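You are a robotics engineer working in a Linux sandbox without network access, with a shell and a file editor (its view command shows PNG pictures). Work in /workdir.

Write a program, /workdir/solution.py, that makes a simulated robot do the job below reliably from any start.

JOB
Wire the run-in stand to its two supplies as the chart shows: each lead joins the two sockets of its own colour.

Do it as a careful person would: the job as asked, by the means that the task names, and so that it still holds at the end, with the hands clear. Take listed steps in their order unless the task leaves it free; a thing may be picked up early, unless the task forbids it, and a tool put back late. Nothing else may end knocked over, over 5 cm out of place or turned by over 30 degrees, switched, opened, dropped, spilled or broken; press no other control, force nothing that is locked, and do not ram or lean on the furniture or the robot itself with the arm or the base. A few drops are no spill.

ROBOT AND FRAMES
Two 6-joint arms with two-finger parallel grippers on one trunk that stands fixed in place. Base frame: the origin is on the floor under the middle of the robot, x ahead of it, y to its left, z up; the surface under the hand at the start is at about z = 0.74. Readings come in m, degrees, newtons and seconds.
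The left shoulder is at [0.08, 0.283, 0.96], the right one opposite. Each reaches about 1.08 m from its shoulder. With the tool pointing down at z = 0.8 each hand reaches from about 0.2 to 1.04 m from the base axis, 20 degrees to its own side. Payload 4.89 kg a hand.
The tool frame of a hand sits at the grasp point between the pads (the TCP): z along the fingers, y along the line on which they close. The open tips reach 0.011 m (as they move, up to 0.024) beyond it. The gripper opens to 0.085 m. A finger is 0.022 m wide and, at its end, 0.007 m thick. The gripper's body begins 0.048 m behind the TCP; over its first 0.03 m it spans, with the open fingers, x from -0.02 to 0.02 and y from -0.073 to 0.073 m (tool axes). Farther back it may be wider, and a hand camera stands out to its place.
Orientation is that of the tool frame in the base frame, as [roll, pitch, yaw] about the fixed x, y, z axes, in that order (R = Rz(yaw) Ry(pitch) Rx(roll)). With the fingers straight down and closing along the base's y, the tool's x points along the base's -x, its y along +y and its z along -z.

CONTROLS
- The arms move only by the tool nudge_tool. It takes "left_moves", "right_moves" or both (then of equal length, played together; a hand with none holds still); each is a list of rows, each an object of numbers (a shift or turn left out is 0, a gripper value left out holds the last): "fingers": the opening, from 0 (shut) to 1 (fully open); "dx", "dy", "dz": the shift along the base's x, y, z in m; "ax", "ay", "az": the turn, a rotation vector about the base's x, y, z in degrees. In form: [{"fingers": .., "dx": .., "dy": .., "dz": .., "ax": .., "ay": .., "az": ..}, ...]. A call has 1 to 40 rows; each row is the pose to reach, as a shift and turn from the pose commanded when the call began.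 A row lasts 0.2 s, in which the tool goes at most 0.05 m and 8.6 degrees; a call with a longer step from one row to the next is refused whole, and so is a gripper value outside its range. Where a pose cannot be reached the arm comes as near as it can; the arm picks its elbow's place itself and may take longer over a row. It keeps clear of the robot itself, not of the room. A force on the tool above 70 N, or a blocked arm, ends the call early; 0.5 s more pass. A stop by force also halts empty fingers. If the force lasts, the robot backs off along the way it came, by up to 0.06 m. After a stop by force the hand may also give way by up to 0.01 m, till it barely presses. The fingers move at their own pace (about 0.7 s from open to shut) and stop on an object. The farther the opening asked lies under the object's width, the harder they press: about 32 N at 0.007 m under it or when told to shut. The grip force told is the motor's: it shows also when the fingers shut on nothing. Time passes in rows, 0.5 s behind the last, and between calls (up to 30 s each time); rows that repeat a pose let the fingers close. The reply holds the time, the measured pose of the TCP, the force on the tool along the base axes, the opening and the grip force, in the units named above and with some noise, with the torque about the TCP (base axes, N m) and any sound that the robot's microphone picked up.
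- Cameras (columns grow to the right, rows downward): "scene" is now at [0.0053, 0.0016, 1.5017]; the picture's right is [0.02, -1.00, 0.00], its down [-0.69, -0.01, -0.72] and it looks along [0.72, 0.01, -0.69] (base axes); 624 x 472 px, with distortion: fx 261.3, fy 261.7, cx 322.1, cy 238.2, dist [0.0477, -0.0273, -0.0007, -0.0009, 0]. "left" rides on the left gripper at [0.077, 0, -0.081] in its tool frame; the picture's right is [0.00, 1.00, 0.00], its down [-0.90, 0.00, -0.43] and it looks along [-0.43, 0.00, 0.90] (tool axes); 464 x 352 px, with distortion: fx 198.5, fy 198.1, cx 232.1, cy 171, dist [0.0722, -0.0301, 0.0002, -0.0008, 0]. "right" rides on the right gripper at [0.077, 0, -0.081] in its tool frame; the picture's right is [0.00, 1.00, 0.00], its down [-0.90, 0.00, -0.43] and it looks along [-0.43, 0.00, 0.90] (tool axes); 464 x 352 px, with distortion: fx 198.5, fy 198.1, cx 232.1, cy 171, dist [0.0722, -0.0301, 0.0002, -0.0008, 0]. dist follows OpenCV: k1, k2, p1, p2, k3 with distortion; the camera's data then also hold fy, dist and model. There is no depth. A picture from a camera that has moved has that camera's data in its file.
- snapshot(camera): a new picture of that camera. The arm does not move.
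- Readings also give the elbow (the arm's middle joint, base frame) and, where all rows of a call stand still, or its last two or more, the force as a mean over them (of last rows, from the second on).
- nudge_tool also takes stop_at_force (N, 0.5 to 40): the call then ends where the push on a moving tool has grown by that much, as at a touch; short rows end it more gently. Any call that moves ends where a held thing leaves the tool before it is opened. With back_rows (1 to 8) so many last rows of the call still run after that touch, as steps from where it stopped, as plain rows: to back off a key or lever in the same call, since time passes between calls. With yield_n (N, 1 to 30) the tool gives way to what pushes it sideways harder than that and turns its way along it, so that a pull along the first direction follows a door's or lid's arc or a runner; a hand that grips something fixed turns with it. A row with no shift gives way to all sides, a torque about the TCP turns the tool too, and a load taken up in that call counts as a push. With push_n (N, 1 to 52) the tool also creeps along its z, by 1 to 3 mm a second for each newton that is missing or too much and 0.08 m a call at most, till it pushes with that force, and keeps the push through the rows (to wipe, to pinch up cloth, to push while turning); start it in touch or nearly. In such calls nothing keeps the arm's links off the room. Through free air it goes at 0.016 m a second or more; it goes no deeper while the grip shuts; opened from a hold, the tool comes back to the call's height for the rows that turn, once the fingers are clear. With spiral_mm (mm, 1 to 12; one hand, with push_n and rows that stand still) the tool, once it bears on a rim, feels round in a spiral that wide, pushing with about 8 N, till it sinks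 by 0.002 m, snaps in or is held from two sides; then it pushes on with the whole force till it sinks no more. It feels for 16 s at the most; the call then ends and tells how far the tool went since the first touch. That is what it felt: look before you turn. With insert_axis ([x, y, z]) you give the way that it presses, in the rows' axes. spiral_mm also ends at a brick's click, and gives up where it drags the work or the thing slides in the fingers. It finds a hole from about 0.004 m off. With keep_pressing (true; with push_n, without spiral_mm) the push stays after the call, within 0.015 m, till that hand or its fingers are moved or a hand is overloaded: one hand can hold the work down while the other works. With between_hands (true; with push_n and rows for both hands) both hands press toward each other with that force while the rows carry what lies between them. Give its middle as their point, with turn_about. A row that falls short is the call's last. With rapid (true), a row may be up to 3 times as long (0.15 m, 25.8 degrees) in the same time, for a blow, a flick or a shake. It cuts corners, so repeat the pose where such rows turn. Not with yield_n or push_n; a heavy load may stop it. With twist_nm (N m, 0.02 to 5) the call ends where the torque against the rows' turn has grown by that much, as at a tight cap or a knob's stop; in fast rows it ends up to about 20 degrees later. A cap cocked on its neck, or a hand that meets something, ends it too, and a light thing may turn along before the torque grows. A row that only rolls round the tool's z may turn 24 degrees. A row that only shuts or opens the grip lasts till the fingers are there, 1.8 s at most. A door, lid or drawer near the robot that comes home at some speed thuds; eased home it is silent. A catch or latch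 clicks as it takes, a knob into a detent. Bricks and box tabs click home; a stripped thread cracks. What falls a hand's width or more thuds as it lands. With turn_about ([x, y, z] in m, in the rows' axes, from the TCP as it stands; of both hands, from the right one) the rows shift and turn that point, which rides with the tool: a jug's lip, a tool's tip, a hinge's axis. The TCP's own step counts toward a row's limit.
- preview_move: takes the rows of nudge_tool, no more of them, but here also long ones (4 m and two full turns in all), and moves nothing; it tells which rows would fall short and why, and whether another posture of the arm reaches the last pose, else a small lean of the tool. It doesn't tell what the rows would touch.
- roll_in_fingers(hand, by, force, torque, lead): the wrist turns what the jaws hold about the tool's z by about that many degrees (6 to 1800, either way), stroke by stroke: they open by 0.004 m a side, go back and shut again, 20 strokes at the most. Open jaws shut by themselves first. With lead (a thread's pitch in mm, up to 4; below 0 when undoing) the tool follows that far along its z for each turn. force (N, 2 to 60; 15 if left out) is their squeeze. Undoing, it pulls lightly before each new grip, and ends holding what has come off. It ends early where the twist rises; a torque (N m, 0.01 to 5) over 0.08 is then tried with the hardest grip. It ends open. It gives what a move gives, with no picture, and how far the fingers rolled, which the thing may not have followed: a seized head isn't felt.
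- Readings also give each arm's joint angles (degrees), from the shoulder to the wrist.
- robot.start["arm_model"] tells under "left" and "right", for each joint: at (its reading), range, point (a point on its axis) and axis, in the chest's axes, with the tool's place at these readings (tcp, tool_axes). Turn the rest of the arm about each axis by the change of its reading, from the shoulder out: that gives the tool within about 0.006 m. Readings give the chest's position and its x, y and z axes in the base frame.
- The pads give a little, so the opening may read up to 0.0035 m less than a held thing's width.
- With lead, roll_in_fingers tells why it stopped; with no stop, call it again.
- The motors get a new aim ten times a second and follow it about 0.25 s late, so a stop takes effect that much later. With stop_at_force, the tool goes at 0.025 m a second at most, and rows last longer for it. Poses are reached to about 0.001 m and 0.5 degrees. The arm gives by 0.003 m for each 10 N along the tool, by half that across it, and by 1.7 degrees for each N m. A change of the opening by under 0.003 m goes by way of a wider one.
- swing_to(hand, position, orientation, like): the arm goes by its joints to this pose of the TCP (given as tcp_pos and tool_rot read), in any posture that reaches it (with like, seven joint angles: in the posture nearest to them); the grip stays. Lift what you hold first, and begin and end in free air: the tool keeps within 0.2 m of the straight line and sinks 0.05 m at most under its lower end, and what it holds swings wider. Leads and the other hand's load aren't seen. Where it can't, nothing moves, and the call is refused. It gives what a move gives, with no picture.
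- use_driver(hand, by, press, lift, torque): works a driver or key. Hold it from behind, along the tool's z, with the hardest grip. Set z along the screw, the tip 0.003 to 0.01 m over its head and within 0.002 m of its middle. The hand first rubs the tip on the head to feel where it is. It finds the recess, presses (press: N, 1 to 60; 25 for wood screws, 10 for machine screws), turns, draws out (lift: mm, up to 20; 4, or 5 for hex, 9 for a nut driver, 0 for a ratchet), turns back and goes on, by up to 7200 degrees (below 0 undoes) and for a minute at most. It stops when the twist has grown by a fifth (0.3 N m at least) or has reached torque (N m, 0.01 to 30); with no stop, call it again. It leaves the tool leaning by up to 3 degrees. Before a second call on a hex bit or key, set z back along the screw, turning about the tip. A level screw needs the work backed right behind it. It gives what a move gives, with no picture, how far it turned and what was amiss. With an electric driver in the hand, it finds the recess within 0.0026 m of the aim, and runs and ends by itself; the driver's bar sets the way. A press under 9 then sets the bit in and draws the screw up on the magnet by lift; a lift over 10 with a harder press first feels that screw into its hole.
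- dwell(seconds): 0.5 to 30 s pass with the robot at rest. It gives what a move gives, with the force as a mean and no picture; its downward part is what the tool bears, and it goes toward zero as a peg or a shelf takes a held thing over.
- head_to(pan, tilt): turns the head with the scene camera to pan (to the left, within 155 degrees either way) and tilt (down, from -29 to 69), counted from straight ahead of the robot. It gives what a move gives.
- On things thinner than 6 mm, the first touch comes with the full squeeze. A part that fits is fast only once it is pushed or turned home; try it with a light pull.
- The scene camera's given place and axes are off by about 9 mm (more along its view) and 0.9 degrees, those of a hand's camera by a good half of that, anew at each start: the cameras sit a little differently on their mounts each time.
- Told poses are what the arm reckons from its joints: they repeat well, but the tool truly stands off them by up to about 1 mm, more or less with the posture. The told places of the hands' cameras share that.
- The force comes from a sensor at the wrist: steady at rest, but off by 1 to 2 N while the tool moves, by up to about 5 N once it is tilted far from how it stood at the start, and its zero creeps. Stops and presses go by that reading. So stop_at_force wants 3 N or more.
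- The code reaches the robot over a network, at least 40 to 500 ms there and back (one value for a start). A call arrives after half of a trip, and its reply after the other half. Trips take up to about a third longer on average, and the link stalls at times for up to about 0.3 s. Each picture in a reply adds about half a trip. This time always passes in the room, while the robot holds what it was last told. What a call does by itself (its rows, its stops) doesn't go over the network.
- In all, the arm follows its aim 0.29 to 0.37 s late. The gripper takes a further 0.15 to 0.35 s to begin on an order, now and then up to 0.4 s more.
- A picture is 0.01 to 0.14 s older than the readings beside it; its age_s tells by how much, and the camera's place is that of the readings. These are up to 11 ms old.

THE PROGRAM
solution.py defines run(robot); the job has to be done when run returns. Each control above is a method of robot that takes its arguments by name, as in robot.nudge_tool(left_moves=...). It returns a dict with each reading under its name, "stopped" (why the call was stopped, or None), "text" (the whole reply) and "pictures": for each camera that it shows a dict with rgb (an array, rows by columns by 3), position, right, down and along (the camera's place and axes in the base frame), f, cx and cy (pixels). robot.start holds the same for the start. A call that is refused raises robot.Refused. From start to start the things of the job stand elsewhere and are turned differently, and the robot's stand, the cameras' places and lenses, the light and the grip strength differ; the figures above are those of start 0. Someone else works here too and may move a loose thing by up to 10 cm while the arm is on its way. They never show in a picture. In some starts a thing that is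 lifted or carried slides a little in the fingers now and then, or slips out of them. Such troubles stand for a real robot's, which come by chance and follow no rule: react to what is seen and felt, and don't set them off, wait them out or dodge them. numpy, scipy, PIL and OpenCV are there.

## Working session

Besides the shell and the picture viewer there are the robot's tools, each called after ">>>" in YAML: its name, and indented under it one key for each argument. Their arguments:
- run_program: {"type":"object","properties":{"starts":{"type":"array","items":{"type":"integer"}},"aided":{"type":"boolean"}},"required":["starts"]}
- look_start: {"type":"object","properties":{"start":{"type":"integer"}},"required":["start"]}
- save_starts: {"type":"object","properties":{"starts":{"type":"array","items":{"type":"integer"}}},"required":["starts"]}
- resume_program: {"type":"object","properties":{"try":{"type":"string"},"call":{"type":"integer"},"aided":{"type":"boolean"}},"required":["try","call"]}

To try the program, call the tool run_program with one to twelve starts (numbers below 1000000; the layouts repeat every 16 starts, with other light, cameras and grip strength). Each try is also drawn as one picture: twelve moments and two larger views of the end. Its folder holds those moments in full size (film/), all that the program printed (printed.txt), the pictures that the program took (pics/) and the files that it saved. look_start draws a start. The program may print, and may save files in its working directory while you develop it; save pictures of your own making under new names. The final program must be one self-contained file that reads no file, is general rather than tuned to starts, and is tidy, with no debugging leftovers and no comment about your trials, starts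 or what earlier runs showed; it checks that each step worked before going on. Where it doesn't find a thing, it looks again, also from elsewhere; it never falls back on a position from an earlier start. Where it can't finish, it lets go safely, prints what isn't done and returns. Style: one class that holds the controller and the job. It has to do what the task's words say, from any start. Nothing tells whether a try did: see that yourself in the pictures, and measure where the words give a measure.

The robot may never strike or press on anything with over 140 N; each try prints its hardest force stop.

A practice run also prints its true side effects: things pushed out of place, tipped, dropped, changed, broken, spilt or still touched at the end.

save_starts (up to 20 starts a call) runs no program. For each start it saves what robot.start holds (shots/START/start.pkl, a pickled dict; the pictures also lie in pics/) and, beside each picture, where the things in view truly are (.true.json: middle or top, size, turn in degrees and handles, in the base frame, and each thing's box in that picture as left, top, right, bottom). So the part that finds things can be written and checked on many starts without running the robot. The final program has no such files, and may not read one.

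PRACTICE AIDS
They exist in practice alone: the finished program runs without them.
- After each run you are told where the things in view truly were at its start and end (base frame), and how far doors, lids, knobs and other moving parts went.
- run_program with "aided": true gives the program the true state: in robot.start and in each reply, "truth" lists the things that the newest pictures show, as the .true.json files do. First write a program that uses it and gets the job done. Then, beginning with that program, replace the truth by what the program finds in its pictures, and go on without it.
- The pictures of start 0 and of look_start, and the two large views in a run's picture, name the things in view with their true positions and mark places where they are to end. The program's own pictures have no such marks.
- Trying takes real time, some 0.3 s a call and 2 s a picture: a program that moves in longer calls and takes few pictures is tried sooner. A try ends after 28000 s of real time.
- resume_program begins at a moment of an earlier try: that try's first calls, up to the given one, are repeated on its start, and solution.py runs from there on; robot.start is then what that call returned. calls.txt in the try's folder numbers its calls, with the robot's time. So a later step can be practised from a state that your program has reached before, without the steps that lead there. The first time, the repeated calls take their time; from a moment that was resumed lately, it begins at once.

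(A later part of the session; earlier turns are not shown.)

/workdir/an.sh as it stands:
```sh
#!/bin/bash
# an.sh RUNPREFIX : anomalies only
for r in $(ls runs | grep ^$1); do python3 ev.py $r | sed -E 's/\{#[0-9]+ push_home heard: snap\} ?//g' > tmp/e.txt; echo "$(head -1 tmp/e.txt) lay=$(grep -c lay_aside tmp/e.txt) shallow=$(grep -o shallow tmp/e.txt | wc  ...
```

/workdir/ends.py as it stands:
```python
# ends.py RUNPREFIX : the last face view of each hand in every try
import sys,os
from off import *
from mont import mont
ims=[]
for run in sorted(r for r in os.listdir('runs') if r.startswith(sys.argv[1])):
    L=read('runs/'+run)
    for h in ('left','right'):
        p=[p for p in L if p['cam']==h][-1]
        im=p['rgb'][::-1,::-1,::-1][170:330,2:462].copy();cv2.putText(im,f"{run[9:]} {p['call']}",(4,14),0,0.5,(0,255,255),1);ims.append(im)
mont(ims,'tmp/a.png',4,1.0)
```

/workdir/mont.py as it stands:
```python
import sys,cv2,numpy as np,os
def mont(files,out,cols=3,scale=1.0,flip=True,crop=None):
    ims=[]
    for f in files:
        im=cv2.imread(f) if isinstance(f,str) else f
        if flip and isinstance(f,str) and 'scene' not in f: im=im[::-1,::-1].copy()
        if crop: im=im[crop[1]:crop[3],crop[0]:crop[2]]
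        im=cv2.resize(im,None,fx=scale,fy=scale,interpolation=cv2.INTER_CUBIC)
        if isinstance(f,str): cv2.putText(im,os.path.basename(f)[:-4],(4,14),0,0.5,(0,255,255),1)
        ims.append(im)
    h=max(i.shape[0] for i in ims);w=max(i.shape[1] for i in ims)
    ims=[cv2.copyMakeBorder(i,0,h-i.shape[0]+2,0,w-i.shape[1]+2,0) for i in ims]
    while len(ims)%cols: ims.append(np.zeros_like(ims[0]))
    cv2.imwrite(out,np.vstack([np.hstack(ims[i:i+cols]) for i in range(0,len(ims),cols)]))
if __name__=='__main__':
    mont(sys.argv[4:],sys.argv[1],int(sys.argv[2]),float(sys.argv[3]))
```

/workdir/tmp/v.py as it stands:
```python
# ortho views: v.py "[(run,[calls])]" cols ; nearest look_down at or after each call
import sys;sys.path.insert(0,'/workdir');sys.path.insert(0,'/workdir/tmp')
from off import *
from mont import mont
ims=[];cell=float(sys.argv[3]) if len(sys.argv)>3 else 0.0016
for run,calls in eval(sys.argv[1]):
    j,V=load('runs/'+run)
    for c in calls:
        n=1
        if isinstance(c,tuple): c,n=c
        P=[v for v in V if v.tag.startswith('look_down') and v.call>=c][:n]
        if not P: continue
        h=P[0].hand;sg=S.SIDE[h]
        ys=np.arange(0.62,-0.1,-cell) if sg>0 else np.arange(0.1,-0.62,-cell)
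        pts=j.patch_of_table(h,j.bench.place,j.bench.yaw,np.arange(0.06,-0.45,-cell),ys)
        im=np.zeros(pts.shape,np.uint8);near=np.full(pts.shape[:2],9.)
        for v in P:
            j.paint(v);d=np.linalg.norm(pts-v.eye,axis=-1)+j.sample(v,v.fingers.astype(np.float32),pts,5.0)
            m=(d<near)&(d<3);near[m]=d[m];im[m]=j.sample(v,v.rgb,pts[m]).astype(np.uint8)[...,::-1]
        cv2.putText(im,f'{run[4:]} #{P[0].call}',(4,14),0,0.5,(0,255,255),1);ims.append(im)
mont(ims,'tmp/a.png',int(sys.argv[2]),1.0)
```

>>> run_program:
  starts: [5005,5021,5037,5053,5069,5085,5001,5002,5003,5004]

```text
start 5005: the program ran to its end; ended at 985 s after 473 calls; force stops 0; side effects: none; picture: runs/019_start5005/film.png
truly, at the start (base frame, m): green lead middle [0.59, 0.351, 0.744]; green plug middle [0.71, 0.383, 0.746], turned -89.0 degrees; green plug middle [0.715, 0.332, 0.746], turned -89.0 degrees; red lead middle [0.654, 0.319, 0.743]; red plug middle [0.766, 0.267, 0.746], turned -125.0 degrees; red plug middle [0.739, 0.227, 0.746], turned -123.0 degrees; yellow lead middle [0.622, 0.071, 0.745]; yellow plug middle [0.714, 0.154, 0.746], turned -60.0 degrees; yellow plug middle [0.74, 0.114, 0.746], turned -59.0 degrees; blue lead middle [0.682, 0.049, 0.744]; blue plug middle [0.806, 0.075, 0.746], turned -89.0 degrees; blue plug middle [0.801, 0.026, 0.746], turned -89.0 degrees; purple lead middle [0.638, 0.019, 0.744]; purple plug middle [0.758, -0.01, 0.746], turned -112.0 degrees; purple plug middle [0.739, -0.054, 0.746], turned -113.0 degrees; white lead middle [0.622, -0.178, 0.744]
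truly, at the end (base frame, m): green lead middle [0.747, 0.177, 0.765]; green plug middle [0.841, 0.051, 0.782], turned -93.0 degrees; green plug middle [0.843, 0.284, 0.782], turned -89.0 degrees; red lead middle [0.742, 0.238, 0.765]; red plug middle [0.842, 0.176, 0.782], turned -90.0 degrees; red plug middle [0.842, 0.324, 0.782], turned -89.0 degrees; yellow lead middle [0.736, 0.248, 0.759]; yellow plug middle [0.842, 0.364, 0.782], turned -90.0 degrees; yellow plug middle [0.842, 0.134, 0.782], turned -90.0 degrees; blue lead middle [0.732, 0.178, 0.77]; blue plug middle [0.842, 0.092, 0.782], turned -90.0 degrees; blue plug middle [0.843, 0.244, 0.782], turned -90.0 degrees; purple lead middle [0.738, -0.15, 0.779]; purple plug middle [0.846, -0.226, 0.782], turned -91.0 degrees; purple plug middle [0.842, -0.076, 0.782], turned 90.0 degrees; white lead middle [0.749, -0.093, 0.763]
All leads are wired.
real 1862 cpu 102 sim 984.6 wired 14

start 5021: the program ran to its end; ended at 1113 s after 500 calls; force stops 0; side effects: none; picture: runs/019_start5021/film.png
truly, at the start (base frame, m): green lead middle [0.59, 0.351, 0.744]; green plug middle [0.71, 0.383, 0.746], turned -89.0 degrees; green plug middle [0.715, 0.332, 0.746], turned -89.0 degrees; red lead middle [0.654, 0.319, 0.743]; red plug middle [0.766, 0.267, 0.746], turned -125.0 degrees; red plug middle [0.739, 0.227, 0.746], turned -123.0 degrees; yellow lead middle [0.622, 0.071, 0.745]; yellow plug middle [0.714, 0.154, 0.746], turned -60.0 degrees; yellow plug middle [0.74, 0.114, 0.746], turned -59.0 degrees; blue lead middle [0.682, 0.049, 0.744]; blue plug middle [0.806, 0.075, 0.746], turned -89.0 degrees; blue plug middle [0.801, 0.026, 0.746], turned -89.0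 degrees; purple lead middle [0.638, 0.019, 0.744]; purple plug middle [0.758, -0.01, 0.746], turned -112.0 degrees; purple plug middle [0.739, -0.054, 0.746], turned -113.0 degrees; white lead middle [0.622, -0.178, 0.744]
truly, at the end (base frame, m): green lead middle [0.753, 0.173, 0.763]; green plug middle [0.842, 0.05, 0.782], turned -91.0 degrees; green plug middle [0.844, 0.284, 0.782], turned -89.0 degrees; red lead middle [0.739, 0.25, 0.763]; red plug middle [0.842, 0.176, 0.782], turned -90.0 degrees; red plug middle [0.843, 0.324, 0.782], turned -89.0 degrees; yellow lead middle [0.736, 0.243, 0.759]; yellow plug middle [0.843, 0.364, 0.782], turned -89.0 degrees; yellow plug middle [0.842, 0.134, 0.782], turned -90.0 degrees; blue lead middle [0.739, 0.167, 0.765]; blue plug middle [0.842, 0.092, 0.782], turned -90.0 degrees; blue plug middle [0.844, 0.244, 0.782], turned -90.0 degrees; purple lead middle [0.732, -0.131, 0.776]; purple plug middle [0.843, -0.224, 0.782], turned -91.0 degrees; purple plug middle [0.842, -0.076, 0.782], turned -90.0 degrees; white lead middle [0.731, -0.09, 0.761]
All leads are wired.
real 1988 cpu 122 sim 1112.9 wired 14

start 5037: the program ran to its end; ended at 1153 s after 548 calls; force stops 0; side effects: none; picture: runs/019_start5037/film.png
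truly, at the start (base frame, m): green lead middle [0.59, 0.351, 0.744]; green plug middle [0.71, 0.383, 0.746], turned -89.0 degrees; green plug middle [0.715, 0.332, 0.746], turned -89.0 degrees; red lead middle [0.654, 0.319, 0.743]; red plug middle [0.766, 0.267, 0.746], turned -125.0 degrees; red plug middle [0.739, 0.227, 0.746], turned -123.0 degrees; yellow lead middle [0.622, 0.071, 0.745]; yellow plug middle [0.714, 0.154, 0.746], turned -60.0 degrees; yellow plug middle [0.74, 0.114, 0.746], turned -59.0 degrees; blue lead middle [0.682, 0.049, 0.744]; blue plug middle [0.806, 0.075, 0.746], turned -89.0 degrees; blue plug middle [0.801, 0.026, 0.746], turned -89.0 degrees; purple lead middle [0.638, 0.019, 0.744]; purple plug middle [0.758, -0.01, 0.746], turned -112.0 degrees; purple plug middle [0.739, -0.054, 0.746], turned -113.0 degrees; white lead middle [0.622, -0.178, 0.744]
truly, at the end (base frame, m): green lead middle [0.758, 0.169, 0.764]; green plug middle [0.842, 0.05, 0.782], turned -90.0 degrees; green plug middle [0.843, 0.284, 0.782], turned -89.0 degrees; red lead middle [0.742, 0.25, 0.758]; red plug middle [0.842, 0.176, 0.782], turned -90.0 degrees; red plug middle [0.843, 0.324, 0.782], turned -89.0 degrees; yellow lead middle [0.754, 0.253, 0.775]; yellow plug middle [0.842, 0.134, 0.782], turned -90.0 degrees; yellow plug middle [0.843, 0.364, 0.782], turned -90.0 degrees; blue lead middle [0.742, 0.166, 0.765]; blue plug middle [0.844, 0.244, 0.782], turned 90.0 degrees; blue plug middle [0.842, 0.092, 0.782], turned 90.0 degrees; purple lead middle [0.73, -0.139, 0.763]; purple plug middle [0.845, -0.225, 0.782], turned 90.0 degrees; purple plug middle [0.842, -0.076, 0.781], turned 90.0 degrees; white lead middle [0.747,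 -0.098, 0.762]
All leads are wired.
real 2074 cpu 133 sim 1152.6 wired 14

start 5053: the program ran to its end; ended at 1128 s after 525 calls; force stops 0; side effects: none; picture: runs/019_start5053/film.png
truly, at the start (base frame, m): green lead middle [0.59, 0.351, 0.744]; green plug middle [0.71, 0.383, 0.746], turned -89.0 degrees; green plug middle [0.714, 0.332, 0.746], turned -89.0 degrees; red lead middle [0.654, 0.319, 0.743]; red plug middle [0.766, 0.268, 0.746], turned -125.0 degrees; red plug middle [0.739, 0.227, 0.746], turned -123.0 degrees; yellow lead middle [0.622, 0.071, 0.745]; yellow plug middle [0.714, 0.154, 0.746], turned -60.0 degrees; yellow plug middle [0.74, 0.114, 0.746], turned -59.0 degrees; blue lead middle [0.682, 0.049, 0.744]; blue plug middle [0.806, 0.075, 0.746], turned -89.0 degrees; blue plug middle [0.801, 0.026, 0.746], turned -89.0 degrees; purple lead middle [0.638, 0.019, 0.744]; purple plug middle [0.758, -0.01, 0.746], turned -112.0 degrees; purple plug middle [0.739, -0.054, 0.746], turned -113.0 degrees; white lead middle [0.622, -0.178, 0.744]
truly, at the end (base frame, m): green lead middle [0.756, 0.168, 0.765]; green plug middle [0.842, 0.05, 0.782], turned -90.0 degrees; green plug middle [0.842, 0.285, 0.782], turned -90.0 degrees; red lead middle [0.738, 0.247, 0.768]; red plug middle [0.842, 0.325, 0.782], turned 90.0 degrees; red plug middle [0.842, 0.176, 0.782], turned 90.0 degrees; yellow lead middle [0.736, 0.242, 0.762]; yellow plug middle [0.842, 0.365, 0.782], turned -89.0 degrees; yellow plug middle [0.842, 0.134, 0.782], turned -90.0 degrees; blue lead middle [0.727, 0.18, 0.764]; blue plug middle [0.842, 0.245, 0.782], turned -90.0 degrees; blue plug middle [0.842, 0.092, 0.782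], turned -89.0 degrees; purple lead middle [0.762, -0.17, 0.771]; purple plug middle [0.843, -0.225, 0.782], turned -90.0 degrees; purple plug middle [0.842, -0.076, 0.782], turned -90.0 degrees; white lead middle [0.747, -0.093, 0.763]
A cable slipped or was stopped on its way.
All leads are wired.
real 2112 cpu 120 sim 1127.5 wired 14

start 5069: the program ran to its end; ended at 1143 s after 502 calls; force stops 0; side effects: none; picture: runs/019_start5069/film.png
truly, at the start (base frame, m): green lead middle [0.59, 0.351, 0.744]; green plug middle [0.71, 0.383, 0.746], turned -89.0 degrees; green plug middle [0.715, 0.332, 0.746], turned -89.0 degrees; red lead middle [0.654, 0.319, 0.743]; red plug middle [0.766, 0.267, 0.746], turned -125.0 degrees; red plug middle [0.739, 0.227, 0.746], turned -123.0 degrees; yellow lead middle [0.622, 0.071, 0.745]; yellow plug middle [0.714, 0.154, 0.746], turned -60.0 degrees; yellow plug middle [0.74, 0.114, 0.746], turned -59.0 degrees; blue lead middle [0.682, 0.049, 0.744]; blue plug middle [0.806, 0.075, 0.746], turned -89.0 degrees; blue plug middle [0.801, 0.026, 0.746], turned -89.0 degrees; purple lead middle [0.638, 0.019, 0.744]; purple plug middle [0.758, -0.01, 0.746], turned -112.0 degrees; purple plug middle [0.739, -0.054, 0.746], turned -113.0 degrees; white lead middle [0.622, -0.178, 0.744]
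truly, at the end (base frame, m): green lead middle [0.755, 0.166, 0.764]; green plug middle [0.842, 0.05, 0.782], turned -90.0 degrees; green plug middle [0.842, 0.284, 0.782], turned -89.0 degrees; red lead middle [0.74, 0.248, 0.761]; red plug middle [0.842, 0.324, 0.782], turned 90.0 degrees; red plug middle [0.842, 0.176, 0.782], turned 90.0 degrees; yellow lead middle [0.739, 0.249, 0.766]; yellow plug middle [0.842, 0.134, 0.782], turned -90.0 degrees; yellow plug middle [0.842, 0.365, 0.782], turned -90.0 degrees; blue lead middle [0.744, 0.181, 0.768]; blue plug middle [0.842, 0.092, 0.782], turned -90.0 degrees; blue plug middle [0.842, 0.245, 0.782], turned -90.0 degrees; purple lead middle [0.743, -0.147, 0.765]; purple plug middle [0.843, -0.225, 0.782], turned -90.0 degrees; purple plug middle [0.842, -0.076, 0.782], turned -90.0 degrees; white lead middle [0.746, -0.094, 0.764]
All leads are wired.
real 2162 cpu 112 sim 1142.5 wired 14

start 5085: the program ran to its end; ended at 1269 s after 605 calls; force stops 0; side effects: none; picture: runs/019_start5085/film.png
truly, at the start (base frame, m): green lead middle [0.59, 0.351, 0.744]; green plug middle [0.71, 0.383, 0.746], turned -89.0 degrees; green plug middle [0.715, 0.332, 0.746], turned -89.0 degrees; red lead middle [0.654, 0.319, 0.743]; red plug middle [0.766, 0.267, 0.746], turned -125.0 degrees; red plug middle [0.739, 0.227, 0.746], turned -123.0 degrees; yellow lead middle [0.622, 0.071, 0.745]; yellow plug middle [0.714, 0.154, 0.746], turned -60.0 degrees; yellow plug middle [0.74, 0.114, 0.746], turned -59.0 degrees; blue lead middle [0.682, 0.049, 0.744]; blue plug middle [0.806, 0.075, 0.746], turned -89.0 degrees; blue plug middle [0.801, 0.026, 0.746], turned -89.0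 degrees; purple lead middle [0.638, 0.019, 0.744]; purple plug middle [0.758, -0.01, 0.746], turned -112.0 degrees; purple plug middle [0.739, -0.054, 0.746], turned -113.0 degrees; white lead middle [0.622, -0.178, 0.744]
truly, at the end (base frame, m): green lead middle [0.755, 0.168, 0.762]; green plug middle [0.842, 0.05, 0.782], turned -90.0 degrees; green plug middle [0.843, 0.283, 0.782], turned -89.0 degrees; red lead middle [0.73, 0.261, 0.758]; red plug middle [0.843, 0.324, 0.782], turned -90.0 degrees; red plug middle [0.842, 0.176, 0.782], turned 90.0 degrees; yellow lead middle [0.764, 0.239, 0.774]; yellow plug middle [0.842, 0.134, 0.782], turned -90.0 degrees; yellow plug middle [0.842, 0.363, 0.782], turned -89.0 degrees; blue lead middle [0.74, 0.167, 0.767]; blue plug middle [0.842, 0.092, 0.782], turned 90.0 degrees; blue plug middle [0.843, 0.243, 0.782], turned 90.0 degrees; purple lead middle [0.801, -0.197, 0.764]; purple plug middle [0.846, -0.224, 0.782], turned -91.0 degrees; purple plug middle [0.842, -0.076, 0.782], turned -90.0 degrees; white lead middle [0.75, -0.091, 0.763]
All leads are wired.
real 2285 cpu 152 sim 1269.0 wired 14

start 5001: the program ran to its end; ended at 711 s after 382 calls; force stops 0; side effects: none; picture: runs/019_start5001/film.png
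truly, at the start (base frame, m): green lead middle [0.608, 0.362, 0.743]; green plug middle [0.728, 0.391, 0.746], turned -87.0 degrees; green plug middle [0.731, 0.343, 0.746], turned -88.0 degrees; red lead middle [0.703, 0.344, 0.742]; red plug middle [0.821, 0.384, 0.746], turned -82.0 degrees; red plug middle [0.827, 0.336, 0.746], turned -82.0 degrees; yellow lead middle [0.688, 0.172, 0.743]; yellow plug middle [0.802, 0.222, 0.746], turned -77.0 degrees; yellow plug middle [0.811, 0.175, 0.746], turned -77.0 degrees; blue lead middle [0.695, 0.111, 0.743]; blue plug middle [0.816, 0.138, 0.746], turned -88.0 degrees; blue plug middle [0.819, 0.09, 0.746], turned -87.0 degrees; purple lead middle [0.717, -0.044, 0.742]; purple plug middle [0.823, 0.021, 0.746], turned -70.0 degrees; purple plug middle [0.84, -0.024, 0.746], turned -70.0 degrees; white lead middle [0.662, -0.124, 0.744]
truly, at the end (base frame, m): green lead middle [0.795, 0.214, 0.772]; green plug middle [0.892, 0.1, 0.782], turned -90.0 degrees; green plug middle [0.885, 0.336, 0.782], turned -84.0 degrees; red lead middle [0.773, 0.287, 0.761]; red plug middle [0.881, 0.376, 0.782], turned -84.0 degrees; red plug middle [0.892, 0.226, 0.782], turned -90.0 degrees; yellow lead middle [0.795, 0.297, 0.765]; yellow plug middle [0.892, 0.184, 0.782], turned -90.0 degrees; yellow plug middle [0.876, 0.416, 0.782], turned -84.0 degrees; blue lead middle [0.789, 0.207, 0.76]; blue plug middle [0.892, 0.142, 0.782], turned -90.0 degrees; blue plug middle [0.889, 0.296, 0.782], turned -84.0 degrees; purple lead middle [0.77, -0.082, 0.764]; purple plug middle [0.854, -0.165, 0.782], turned -97.0 degrees; purple plug middle [0.892, -0.026, 0.782], turned -90.0 degrees; white lead middle [0.764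, -0.021, 0.76]
All leads are wired.
real 1479 cpu 74 sim 710.7 wired 14

start 5002: the program ran to its end; ended at 856 s after 403 calls; force stops 0; side effects: none; picture: runs/019_start5002/film.png
truly, at the start (base frame, m): green lead middle [0.619, 0.352, 0.743]; green plug middle [0.738, 0.389, 0.746], turned -85.0 degrees; green plug middle [0.742, 0.341, 0.746], turned -86.0 degrees; red lead middle [0.617, 0.281, 0.744]; red plug middle [0.741, 0.268, 0.746], turned -104.0 degrees; red plug middle [0.726, 0.222, 0.746], turned -109.0 degrees; yellow lead middle [0.63, 0.119, 0.742]; yellow plug middle [0.747, 0.161, 0.746], turned -81.0 degrees; yellow plug middle [0.754, 0.113, 0.746], turned -81.0 degrees; blue lead middle [0.547, 0.005, 0.744]; blue plug middle [0.652, 0.071, 0.746], turned -69.0 degrees; blue plug middle [0.669, 0.027, 0.746], turned -70.0 degrees; purple lead middle [0.619, 0.011, 0.746]; purple plug middle [0.738, -0.018, 0.746], turned -116.0 degrees; purple plug middle [0.717, -0.062, 0.746], turned -116.0 degrees; white lead middle [0.566, -0.092, 0.744]
truly, at the end (base frame, m): green lead middle [0.7, 0.168, 0.765]; green plug middle [0.792, 0.05, 0.782], turned -90.0 degrees; green plug middle [0.776, 0.291, 0.782], turned -93.0 degrees; red lead middle [0.672, 0.245, 0.759]; red plug middle [0.778, 0.331, 0.782], turned -93.0 degrees; red plug middle [0.792, 0.176, 0.782], turned -90.0 degrees; yellow lead middle [0.69, 0.258, 0.767]; yellow plug middle [0.792, 0.134, 0.782], turned -90.0 degrees; yellow plug middle [0.781, 0.371, 0.782], turned -93.0 degrees; blue lead middle [0.668, 0.169, 0.765]; blue plug middle [0.774, 0.251, 0.782], turned -93.0 degrees; blue plug middle [0.792, 0.092, 0.782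], turned -90.0 degrees; purple lead middle [0.722, -0.125, 0.764]; purple plug middle [0.792, -0.076, 0.782], turned -89.0 degrees; purple plug middle [0.79, -0.234, 0.782], turned -86.0 degrees; white lead middle [0.698, -0.094, 0.766]
All leads are wired.
real 1622 cpu 81 sim 855.5 wired 14

start 5003: the program ran to its end; ended at 849 s after 402 calls; force stops 0; side effects: none; picture: runs/019_start5003/film.png
truly, at the start (base frame, m): green lead middle [0.674, 0.159, 0.742]; green plug middle [0.787, 0.212, 0.746], turned -76.0 degrees; green plug middle [0.799, 0.165, 0.746], turned -76.0 degrees; red lead middle [0.665, 0.067, 0.742]; red plug middle [0.786, 0.097, 0.746], turned -87.0 degrees; red plug middle [0.788, 0.049, 0.746], turned -88.0 degrees; yellow lead middle [0.593, 0.035, 0.745]; yellow plug middle [0.72, 0.039, 0.746], turned 91.0 degrees; yellow plug middle [0.7, 0.003, 0.746], turned 67.0 degrees; blue lead middle [0.622, -0.069, 0.742]; blue plug middle [0.746, -0.073, 0.746], turned -99.0 degrees; blue plug middle [0.735, -0.121, 0.746], turned -106.0 degrees; purple lead middle [0.619, -0.224, 0.743]; purple plug middle [0.737, -0.186, 0.746], turned -83.0 degrees; purple plug middle [0.743, -0.234, 0.746], turned -83.0 degrees; white lead middle [0.691, -0.245, 0.742]
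truly, at the end (base frame, m): green lead middle [0.758, 0.017, 0.762]; green plug middle [0.842, -0.1, 0.782], turned -90.0 degrees; green plug middle [0.843, 0.135, 0.782], turned -90.0 degrees; red lead middle [0.738, 0.107, 0.764]; red plug middle [0.842, 0.026, 0.782], turned -90.0 degrees; red plug middle [0.843, 0.175, 0.782], turned -90.0 degrees; yellow lead middle [0.759, 0.099, 0.764]; yellow plug middle [0.843, 0.215, 0.782], turned 91.0 degrees; yellow plug middle [0.842, -0.016, 0.782], turned 90.0 degrees; blue lead middle [0.74, 0.017, 0.763]; blue plug middle [0.842, -0.058, 0.782], turned -90.0 degrees; blue plug middle [0.843, 0.095, 0.782], turned -90.0 degrees; purple lead middle [0.745, -0.306, 0.761]; purple plug middle [0.842, -0.226, 0.782], turned -90.0 degrees; white lead middle [0.755, -0.241, 0.767]; white plug middle [0.842, -0.142, 0.782], turned -90.0 degrees
All leads are wired.
real 1540 cpu 80 sim 849.2 wired 14

start 5004: the program ran to its end; ended at 678 s after 357 calls; force stops 0; side effects: none; picture: runs/019_start5004/film.png
truly, at the start (base frame, m): green lead middle [0.662, 0.271, 0.742]; green plug middle [0.771, 0.331, 0.746], turned -72.0 degrees; green plug middle [0.786, 0.286, 0.746], turned -72.0 degrees; red lead middle [0.591, 0.148, 0.742]; red plug middle [0.701, 0.206, 0.746], turned -73.0 degrees; red plug middle [0.715, 0.16, 0.746], turned -73.0 degrees; yellow lead middle [0.62, 0.068, 0.742]; yellow plug middle [0.738, 0.108, 0.746], turned -83.0 degrees; yellow plug middle [0.744, 0.06, 0.746], turned -83.0 degrees; blue lead middle [0.633, -0.052, 0.742]; blue plug middle [0.738, 0.014, 0.746], turned -69.0 degrees; blue plug middle [0.755, -0.031, 0.746], turned -69.0 degrees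; purple lead middle [0.647, -0.162, 0.742]; purple plug middle [0.743, -0.082, 0.746], turned -61.0 degrees; purple plug middle [0.765, -0.124, 0.746], turned -64.0 degrees; white lead middle [0.617, -0.205, 0.744]
truly, at the end (base frame, m): green lead middle [0.758, 0.117, 0.762]; green plug middle [0.842, 0.0, 0.782], turned -90.0 degrees; green plug middle [0.846, 0.237, 0.782], turned -82.0 degrees; red lead middle [0.726, 0.194, 0.759]; red plug middle [0.841, 0.276, 0.782], turned -82.0 degrees; red plug middle [0.842, 0.126, 0.782], turned -90.0 degrees; yellow lead middle [0.754, 0.196, 0.766]; yellow plug middle [0.842, 0.084, 0.782], turned -90.0 degrees; yellow plug middle [0.835, 0.316, 0.782], turned -83.0 degrees; blue lead middle [0.743, 0.119, 0.763]; blue plug middle [0.842, 0.042, 0.782], turned -90.0 degrees; blue plug middle [0.851, 0.197, 0.782], turned -82.0 degrees; purple lead middle [0.731, -0.193, 0.763]; purple plug middle [0.828, -0.273, 0.782], turned -110.0 degrees; purple plug middle [0.842, -0.126, 0.782], turned -90.0 degrees; white lead middle [0.731, -0.13, 0.761]
All leads are wired.
real 1375 cpu 66 sim 678.2 wired 14
```

```bash
cd /workdir; ./an.sh 019 330; python3 ends.py 019
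```

```text
== 019_start5001 lay=3 shallow=1
== 019_start5002 lay=3 shallow=0
== 019_start5003 lay=4 shallow=0
== 019_start5004 lay=2 shallow=0
  PITCH-0.6016z0.7467 pick:whi1.679 off[2.2,0.3,0.2] plug_in:True#109
== 019_start5005 lay=6 shallow=0
== 019_start5021 lay=5 shallow=0
  (points away) PICKFAIL#79 plug_in:False#79
  ora1/1* pur2/2<yel (w) whi2/1 (points away) PICKFAIL#91 plug_in:False#91
  ora1/1 pur2/2<yel (w) whi2/1 tow:True#118
== 019_start5037 lay=5 shallow=1
  (b) (u) blu2/0<pur (w) yel1/0<blu (w) yel1/0<blu (b) (u) blu2/0<pur hand_back:None#413
  (w) yel2/1 (w) yel2/1 hand_back:None#497
== 019_start5053 lay=8 shallow=0
  (w) (w) blu2/0<gre,yel,pur (w) pur2/1<yel,blu GRIP_CABLEFAIL lay_aside:False#355
  (points away) pur2/1<blu GRIP_CABLEFAIL lay_aside:False#448
  (points away) pur2/1<blu free_lane:0.3892#465 {#467 lay_down right hand out of reach, approached as far as the arm can: row 10 (row} LAY_DOWNFAIL lay_aside:False#470
== 019_start5069 lay=7 shallow=0
== 019_start5085 lay=6 shallow=0
  (w) PICKFAIL#253 plug_in:False#253
  (w) blu2/1<pur,yel,gre (w) red1/0 (w) (w) yel2/0<blu tow:True#274
  (too near a box) PICKFAIL#349 plug_in:False#349
  (w) blu1/0<pur,yel yel1/1* (too near a box) PICKFAIL#361 plug_in:False#361
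  (w) (u) blu2/0<pur,yel yel1/1 tow:False#377
  seated:[[0. {#381 unplug heard: pop} unplug:None#385
  pur2/2<blu hand_back:None#556
```

View /workdir/tmp/a.png

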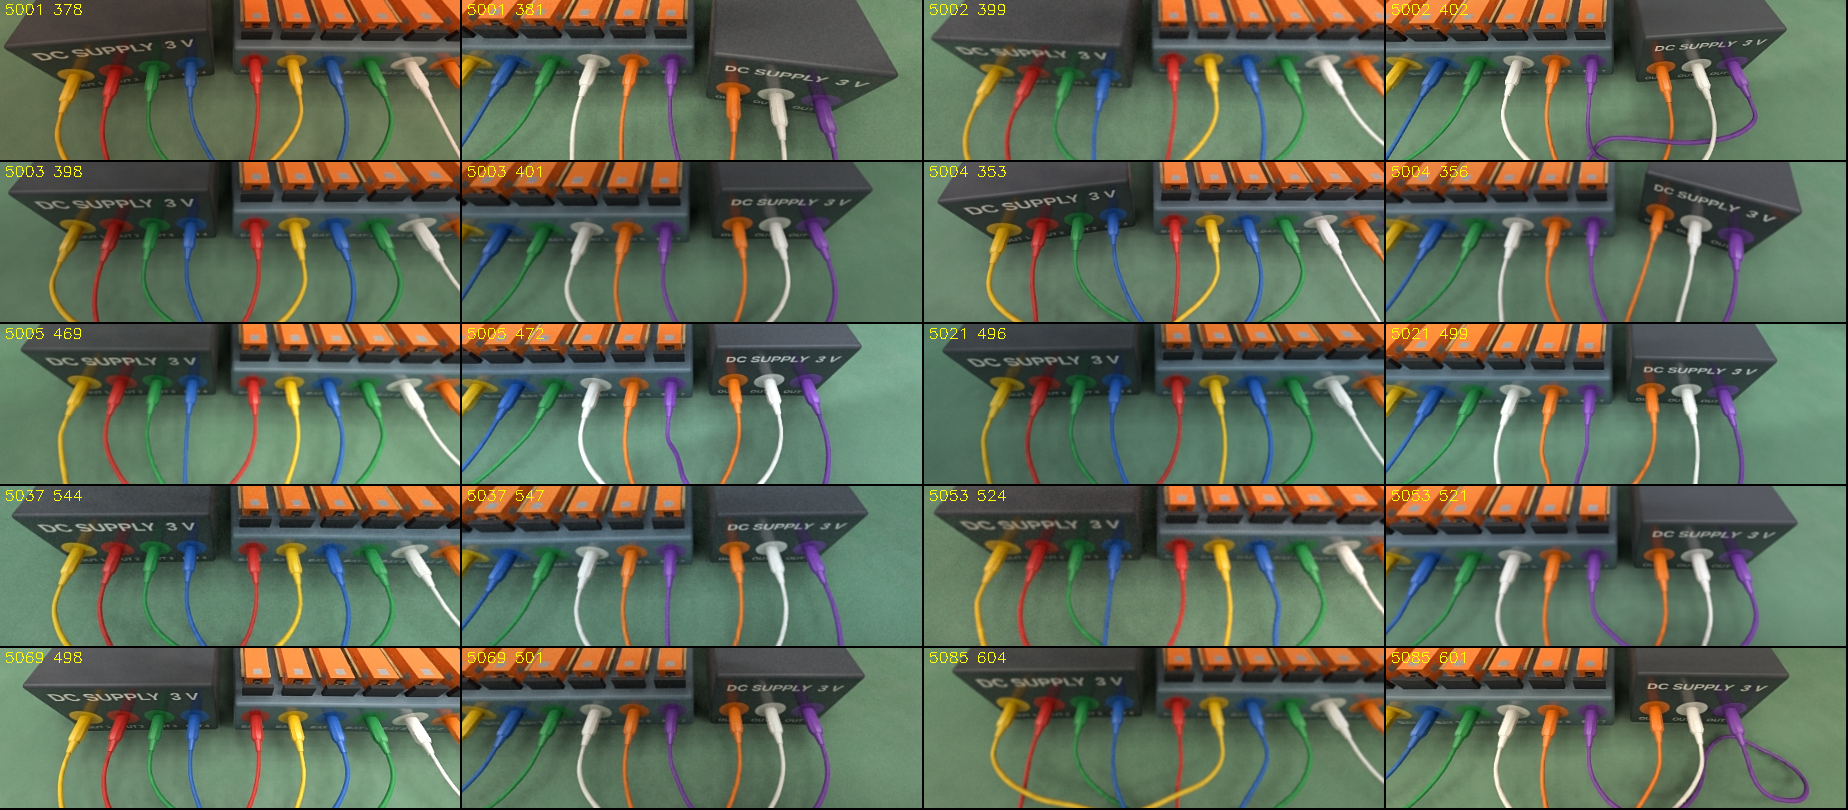

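```bash
cd /workdir; python3 ev.py 019_start5037 019_start5053 019_start5085 | sed -E 's/\(by a wired cable\)/(w)/g; s/\(under a cable\)/(u)/g; s/\(beside a plug\)/(b)/g; s/off\[[^]]*\] //g' | cut -c1-220
```

```text
== 019_start5037
  ora2/2<whi pur2/2<yel whi2/2<ora free_lane:0.3885#47 lay_aside:True#53
  ora2/2* pur2/2<yel whi2/2* pick:ora-7.969 roll10 plug_in:True#77
  pick:ora-20.53 plug_in:True#92
  (w) (w) pur2/0<yel (u) whi2/1<ora free_lane:0.3885#109 lay_aside:True#115
  (w) (w) pur2/0<yel whi2/2* pick:whi-2.224 plug_in:True#139
  pick:whi-9.815 plug_in:True#154
  (w) (w) pur2/0<yel,whi blu2/2<yel,pur gre2/2<red red2/2<gre yel2/2<blu free_lane:0.4313#182 lay_aside:True#188
  blu2/2<yel,pur gre2/2* red2/2* yel2/2<blu pick:gre0.4622 plug_in:True#212
  pick:gre24.94 plug_in:True#227
  (w) (w) blu2/0<yel,gre,pur (w) (w) red2/0 (w) (w) yel2/0<blu,pur free_lane:0.4313#244 lay_aside:True#250
  (w) (w) blu2/0<yel,gre,pur red2/2* (w) (w) yel2/0<blu,pur pick:red-0.7089 plug_in:True#274
  pick:red6.626 roll15 plug_in:True#289
  (w) (w) blu2/0<yel,gre,pur (w) (w) yel2/0<pur (w) (w) pur2/0<yel free_lane:0.3885#317 lay_aside:True#324
  pur2/2* pick:pur-10.45 plug_in:True#348
  pick:pur-97.04 roll-15 plug_in:True#366
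  (b) (u) blu2/0<pur (w) yel1/0<blu (w) yel1/0<blu (b) (u) blu2/0<pur hand_back:None#413
  blu2/2* (w) yel2/1<blu pick:blu-97.2 plug_in:True#443
  shallow pick:blu-93.17 roll-10 plug_in:True#461
  (w) yel2/1 (w) yel2/1 hand_back:None#497
  yel2/2* pick:yel-88.69 plug_in:True#524
  pick:yel-78.58 plug_in:True#542
 
== 019_start5053
  ora2/2<whi pur2/2<yel whi2/2<ora free_lane:0.3892#49 lay_aside:True#55
  ora2/2* pur2/2<yel whi2/2* pick:ora36.84 roll15 plug_in:True#82
  pick:ora-27.22 plug_in:True#97
  (w) (w) pur2/0<yel (w) whi2/1<ora free_lane:0.3892#114 lay_aside:True#120
  (w) (w) pur2/0<yel whi2/2* pick:whi-2.026 plug_in:True#144
  pick:whi-13.49 plug_in:True#159
  (w) (w) pur2/0<yel blu2/2<yel,pur gre2/2<red red2/2<gre yel2/2* pick:yel31.62 plug_in:True#194
  pick:yel6.633 plug_in:True#208
  (w) blu2/1<yel,pur gre2/2<red (w) red2/1<gre,yel free_lane:0.4281#225 lay_aside:True#231
  (w) blu2/1<yel,pur gre2/2* (w) red2/1<yel pick:gre-5.069 plug_in:True#255
  pick:gre29.28 plug_in:True#270
  (w) (w) blu2/0<gre,yel,pur (w) (w) red2/0<yel free_lane:0.4281#287 lay_aside:True#293
  (w) (w) blu2/0<gre,yel,pur red2/2* pick:red4.239 plug_in:True#317
  pick:red24.03 roll15 plug_in:True#332
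  (w) (w) blu2/0<gre,yel,pur (w) pur2/1<yel,blu GRIP_CABLEFAIL lay_aside:False#355
  (w) pur2/1<yel,blu (w) (w) blu2/0<gre,yel,pur free_lane:0.4281#383 lay_aside:True#391
  blu2/2* pick:blu-3.166 roll-5 plug_in:True#415
  pick:blu-65.48 plug_in:True#433
  (points away) pur2/1<blu GRIP_CABLEFAIL lay_aside:False#448
  (points away) pur2/1<blu free_lane:0.3892#465 {#467 lay_down right hand out of reach, approached as far as the arm can: row 10 (row} LAY_DOWNFAIL lay_aside:False#470
  pur2/2* pick:pur100.4 roll-10 plug_in:True#504
  pick:pur107.2 plug_in:True#519
 
== 019_start5085
  ora2/2<whi pur2/2<yel whi2/2<ora free_lane:0.3891#47 lay_aside:True#53
  ora2/2* pur2/2<yel whi2/2* pick:ora34.77 roll10 plug_in:True#77
  pick:ora-24.43 plug_in:True#92
  (w) (w) pur2/0<yel (w) whi2/1 free_lane:0.3882#109 lay_aside:True#115
  (w) (w) pur2/0<yel whi2/2* pick:whi-4.749 plug_in:True#139
  pick:whi-10.8 plug_in:True#154
  (w) (w) pur2/0<yel blu2/2<pur,yel gre2/2<red red2/2<gre yel2/2<blu free_lane:0.4283#182 lay_aside:True#188
  blu2/2<pur,yel gre2/2* red2/2* yel2/2<blu pick:gre31.91 plug_in:True#212
  pick:gre22.39 plug_in:True#227
  (w) (w) blu2/0<pur,yel,gre red2/2* (w) (w) yel2/0<blu pick:red-25.85 plug_in:True#251
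  (w) PICKFAIL#253 plug_in:False#253
  (w) blu2/1<pur,yel,gre (w) red1/0 (w) (w) yel2/0<blu tow:True#274
  (w) blu2/1<pur,yel,gre red1/1* (w) (too near a box) yel2/0 pick:red10.03 roll15 plug_in:True#299
  (w) blu2/1<pur,yel,gre (w) (w) yel2/0<blu free_lane:0.4283#316 lay_aside:True#323
  (w) (b) blu2/0<pur,yel (points away) yel2/1* pick:yel-15.66 plug_in:True#347
  (too near a box) PICKFAIL#349 plug_in:False#349
  (w) blu1/0<pur,yel yel1/1* (too near a box) PICKFAIL#361 plug_in:False#361
  (w) (u) blu2/0<pur,yel yel1/1 tow:False#377
  seated:[[0. {#381 unplug heard: pop} unplug:None#385
  (w) blu1/0<pur,yel yel2/2<blu free_lane:0.4483#402 lay_aside:True#408
  (w) blu1/0<pur yel2/2* pick:yel-5.741 plug_in:True#432
  pick:yel17.36 plug_in:True#447
  (w) (u) blu2/0<pur,yel,gre (w) (points away) pur2/0<blu,yel (w) (b) blu2/0<pur,yel,gre (b) pur2/1<blu,yel free_lane:0.4283#488 lay_aside:True#494
  (b) blu2/1* pur2/2 pick:blu-13.08 roll-15 plug_in:True#518
  pick:blu24.41 plug_in:True#533
  pur2/2<blu hand_back:None#556
  pur2/2* pick:pur114.5 roll-5 plug_in:True#584
  pick:pur31.18 plug_in:True#599
 
```

```bash
cd /workdir; python3 tmp/v.py "[('019_start5037',[(160,4),(298,4),(327,4),(368,4)]),('019_start5053',[(362,4),(394,4),(436,4),(473,4)]),('019_start5085',[(302,4),(326,4),(452,4),(497,4)])]" 4 0.0017
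```

```text
(no output)
```

View /workdir/tmp/a.png

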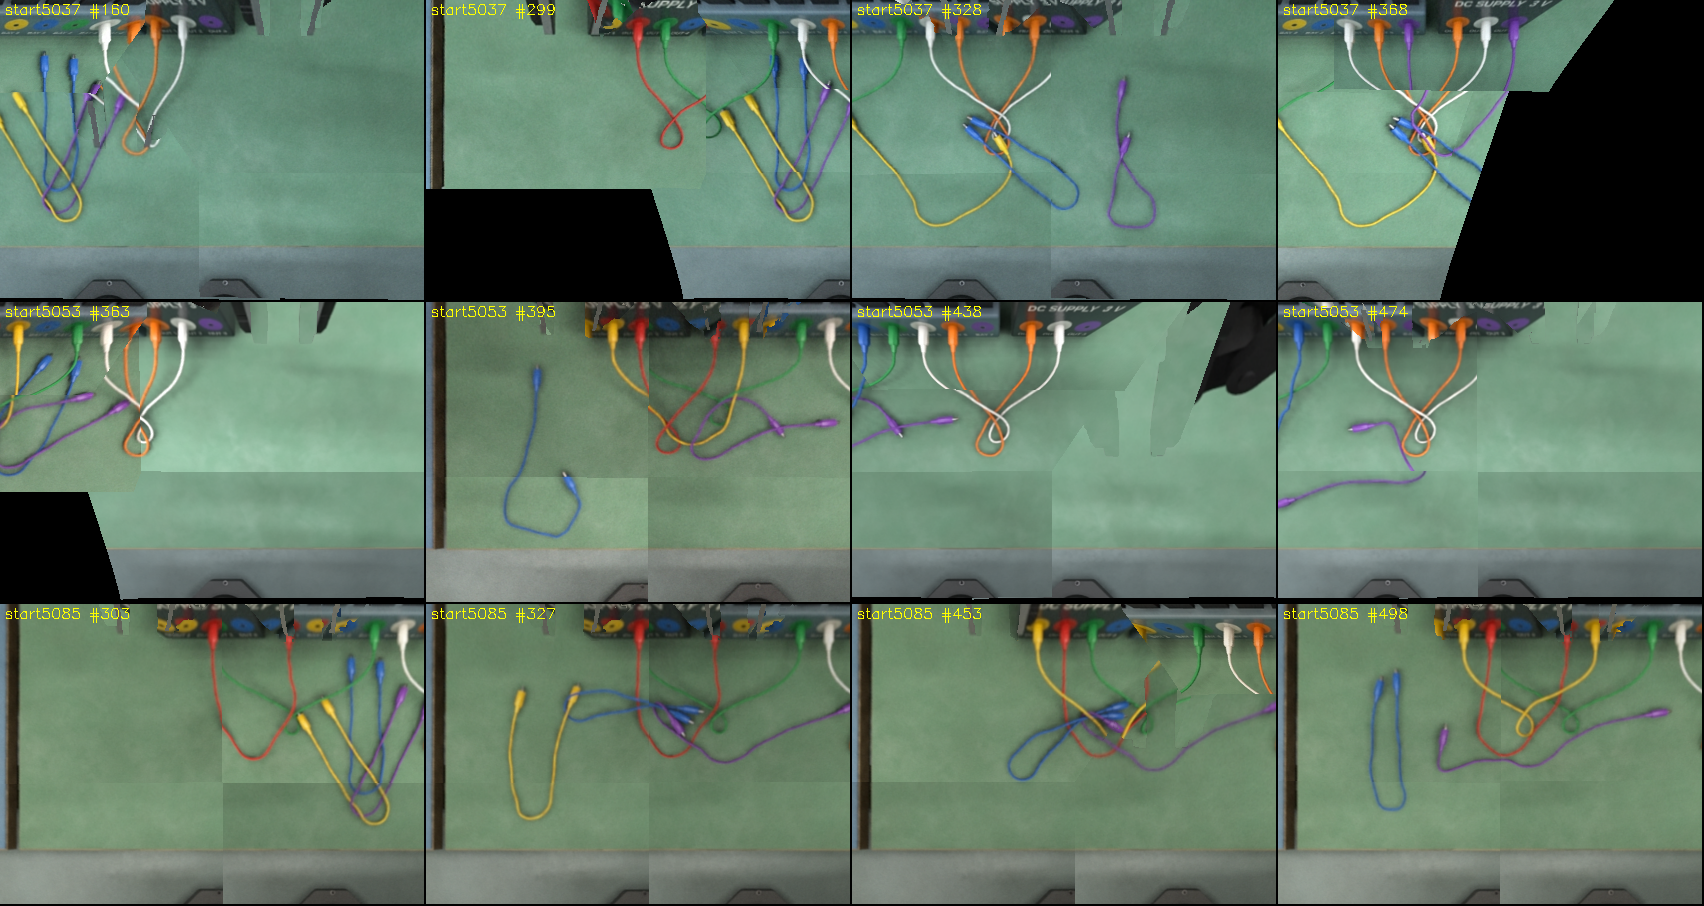

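```bash
cd /workdir; grep -E '#(45[89]|46[0-9]|47[0-2]) ' runs/019_start5053/trace.txt | cut -c1-330; grep -h "out of reach" runs/01[4-9]_*/trace.txt | cut -c1-260 | head -20
```

```text
  #458 pic 157 look_down
  #459 over r 966.7 [0.6793, 0.1383, 0.827] [-179.7, -0.2, 120.4] F [0.4 0.2 0.2] gap 0.016
  #460 pic 158 grip_cable
  #461 grip_cable r 969.0 [0.6763, 0.1376, 0.7721] [179.9, 0.0, 119.8] F [ 0.2 -0.4  0.6] gap 0.016
  #462 grip_cable r 970.9 [0.6763, 0.1377, 0.7649] [179.9, 0.0, 119.8] F [0.2 0.6 0.5] gap 0.016 stopped in row 6 (right hand): the force on the tool changed by as much as was asked; the commanded pose now l
  #463 grip_cable r 972.3 [0.6764, 0.1378, 0.7649] [179.9, 0.0, 119.8] F [0.2 0.4 0.1] gap 0.016
  #464 grip_cable r 974.1 [0.6763, 0.1378, 0.7649] [179.9, 0.0, 119.8] F [0.6 0.4 0.5] gap 0.0024
  #465 draw_out r 976.7 [0.6831, 0.2245, 0.7951] [179.9, 0.0, 119.8] F [ 0.4 -0.4 -0.1] gap 0.0024
  #466 lay_down r 981.9 [0.6248, 0.1635, 1.0749] [179.9, 0.0, 119.8] F [ 0.2  0.  -0.6] gap 0.0024
  #467 lay_down r 984.7 [0.5947, 0.133, 1.2052] [179.7, -0.1, 119.8] F [ 0.2  0.2 -0.4] gap 0.0024 right hand out of reach, approached as far as the arm can: row 10 (row 10: joint 3 at its end (1 is at the sho
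  #468 set_down r 1003.2 [0.5949, 0.1331, 0.7751] [179.6, -0.1, 119.8] F [ 0.3 -0.1  0.2] gap 0.0024
  #469 let_go r 1005.2 [0.5949, 0.1332, 0.7752] [179.6, -0.1, 119.8] F [0.  0.1 0.8] gap 0.0211
  #470 let_go r 1007.0 [0.595, 0.1333, 0.81] [179.6, -0.1, 119.8] F [0.2 0.  0.2] gap 0.0211
  #471 over r 1010.6 [0.8495, -0.0992, 0.932] [-180.0, 15.1, 179.8] F [-0.5 -0.6  0.4] gap 0.0211
  #472 pic 159 look_down
  #14 survey l 23.0 [0.8107, -0.0711, 0.9619] [179.9, 2.0, -176.9] F [ 0.  -0.1 -0.1] gap 0.0851 left hand out of reach, approached as far as the arm can: row 6 (row 6: joint 3 at its end (1 is at the should
  #468 lay_down l 929.8 [0.6276, -0.2789, 0.93] [179.8, 0.2, 90.0] F [-0.6 -0.4 -0.6] gap 0.0028 left hand out of reach, approached as far as the arm can: row 10 (row 10: joint 3 at its end (1 is at the shou
  #470 let_go l 933.0 [0.6277, -0.2776, 0.9415] [179.7, 0.8, 90.0] F [-0.4 -0.2 -0.1] gap 0.0209 left hand out of reach, approached as far as the arm can: row 2 (row 2: joint 3 at its end (1 is at the should
  #487 lay_aside l 965.5 [0.689, -0.258, 0.7817] [179.9, 0.1, 100.1] F [-0.3  0.1 -0.1] gap 0.0028 left hand out of reach, approached as far as the arm can: row 5 (row 5: joint 3 at its end (1 is at the should
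  #506 over l 1001.2 [0.7225, -0.1512, 0.9286] [-178.9, -5.5, 152.5] F [-0.2  0.3 -0.1] gap 0.016 left hand out of reach, approached as far as the arm can: row 6 (row 6: joint 3 at its end (1 is at the should
  #523 lay_aside l 1032.9 [0.6946, -0.2528, 0.7775] [179.9, 0.2, 99.8] F [-0.5  0.3 -0.2] gap 0.0024 left hand out of reach, approached as far as the arm can: row 4 (row 4: joint 3 at its end (1 is at the should
  #566 over l 1112.3 [0.689, -0.2056, 0.8848] [177.8, 6.3, -107.9] F [-0.7  0.3  0.4] gap 0.0211 left hand out of reach, approached as far as the arm can: row 13 (row 13: joint 3 at its end (1 is at the shou
  #599 over l 1173.0 [0.689, -0.2058, 0.8849] [177.6, 6.3, -108.7] F [-0.8 -0.2  0.6] gap 0.0211 left hand out of reach, approached as far as the arm can: row 13 (row 13: joint 3 at its end (1 is at the shou
  #616 over l 1204.1 [0.7207, -0.1612, 0.926] [-179.0, -4.8, 163.5] F [-0.4  0.1  0. ] gap 0.0164 left hand out of reach, approached as far as the arm can: row 5 (row 5: joint 3 at its end (1 is at the should
  #649 over l 1263.9 [0.6886, -0.205, 0.8848] [177.6, 6.4, -108.4] F [-0.3 -0.5  0.3] gap 0.0211 left hand out of reach, approached as far as the arm can: row 13 (row 13: joint 3 at its end (1 is at the shou
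  #666 over l 1294.8 [0.6975, -0.1888, 0.9201] [-178.3, -4.3, 140.3] F [-1.2  0.1  0.4] gap 0.0164 left hand out of reach, approached as far as the arm can: row 7 (row 7: joint 3 at its end (1 is at the should
  #699 over l 1354.5 [0.6887, -0.2053, 0.8849] [177.7, 6.3, -107.9] F [-0.6 -0.2  0.1] gap 0.0211 left hand out of reach, approached as far as the arm can: row 13 (row 13: joint 3 at its end (1 is at the shou
  #716 over l 1386.2 [0.6974, -0.2007, 0.9102] [-178.7, -2.9, 132.7] F [-0.7  0.5  0.1] gap 0.0164 left hand out of reach, approached as far as the arm can: row 9 (row 9: joint 3 at its end (1 is at the should
  #729 over l 1412.2 [0.689, -0.2062, 0.885] [177.8, 6.2, -107.9] F [-0.7 -0.3  0.1] gap 0.0211 left hand out of reach, approached as far as the arm can: row 13 (row 13: joint 3 at its end (1 is at the shou
  #467 lay_down r 984.7 [0.5947, 0.133, 1.2052] [179.7, -0.1, 119.8] F [ 0.2  0.2 -0.4] gap 0.0024 right hand out of reach, approached as far as the arm can: row 10 (row 10: joint 3 at its end (1 is at the sho
```

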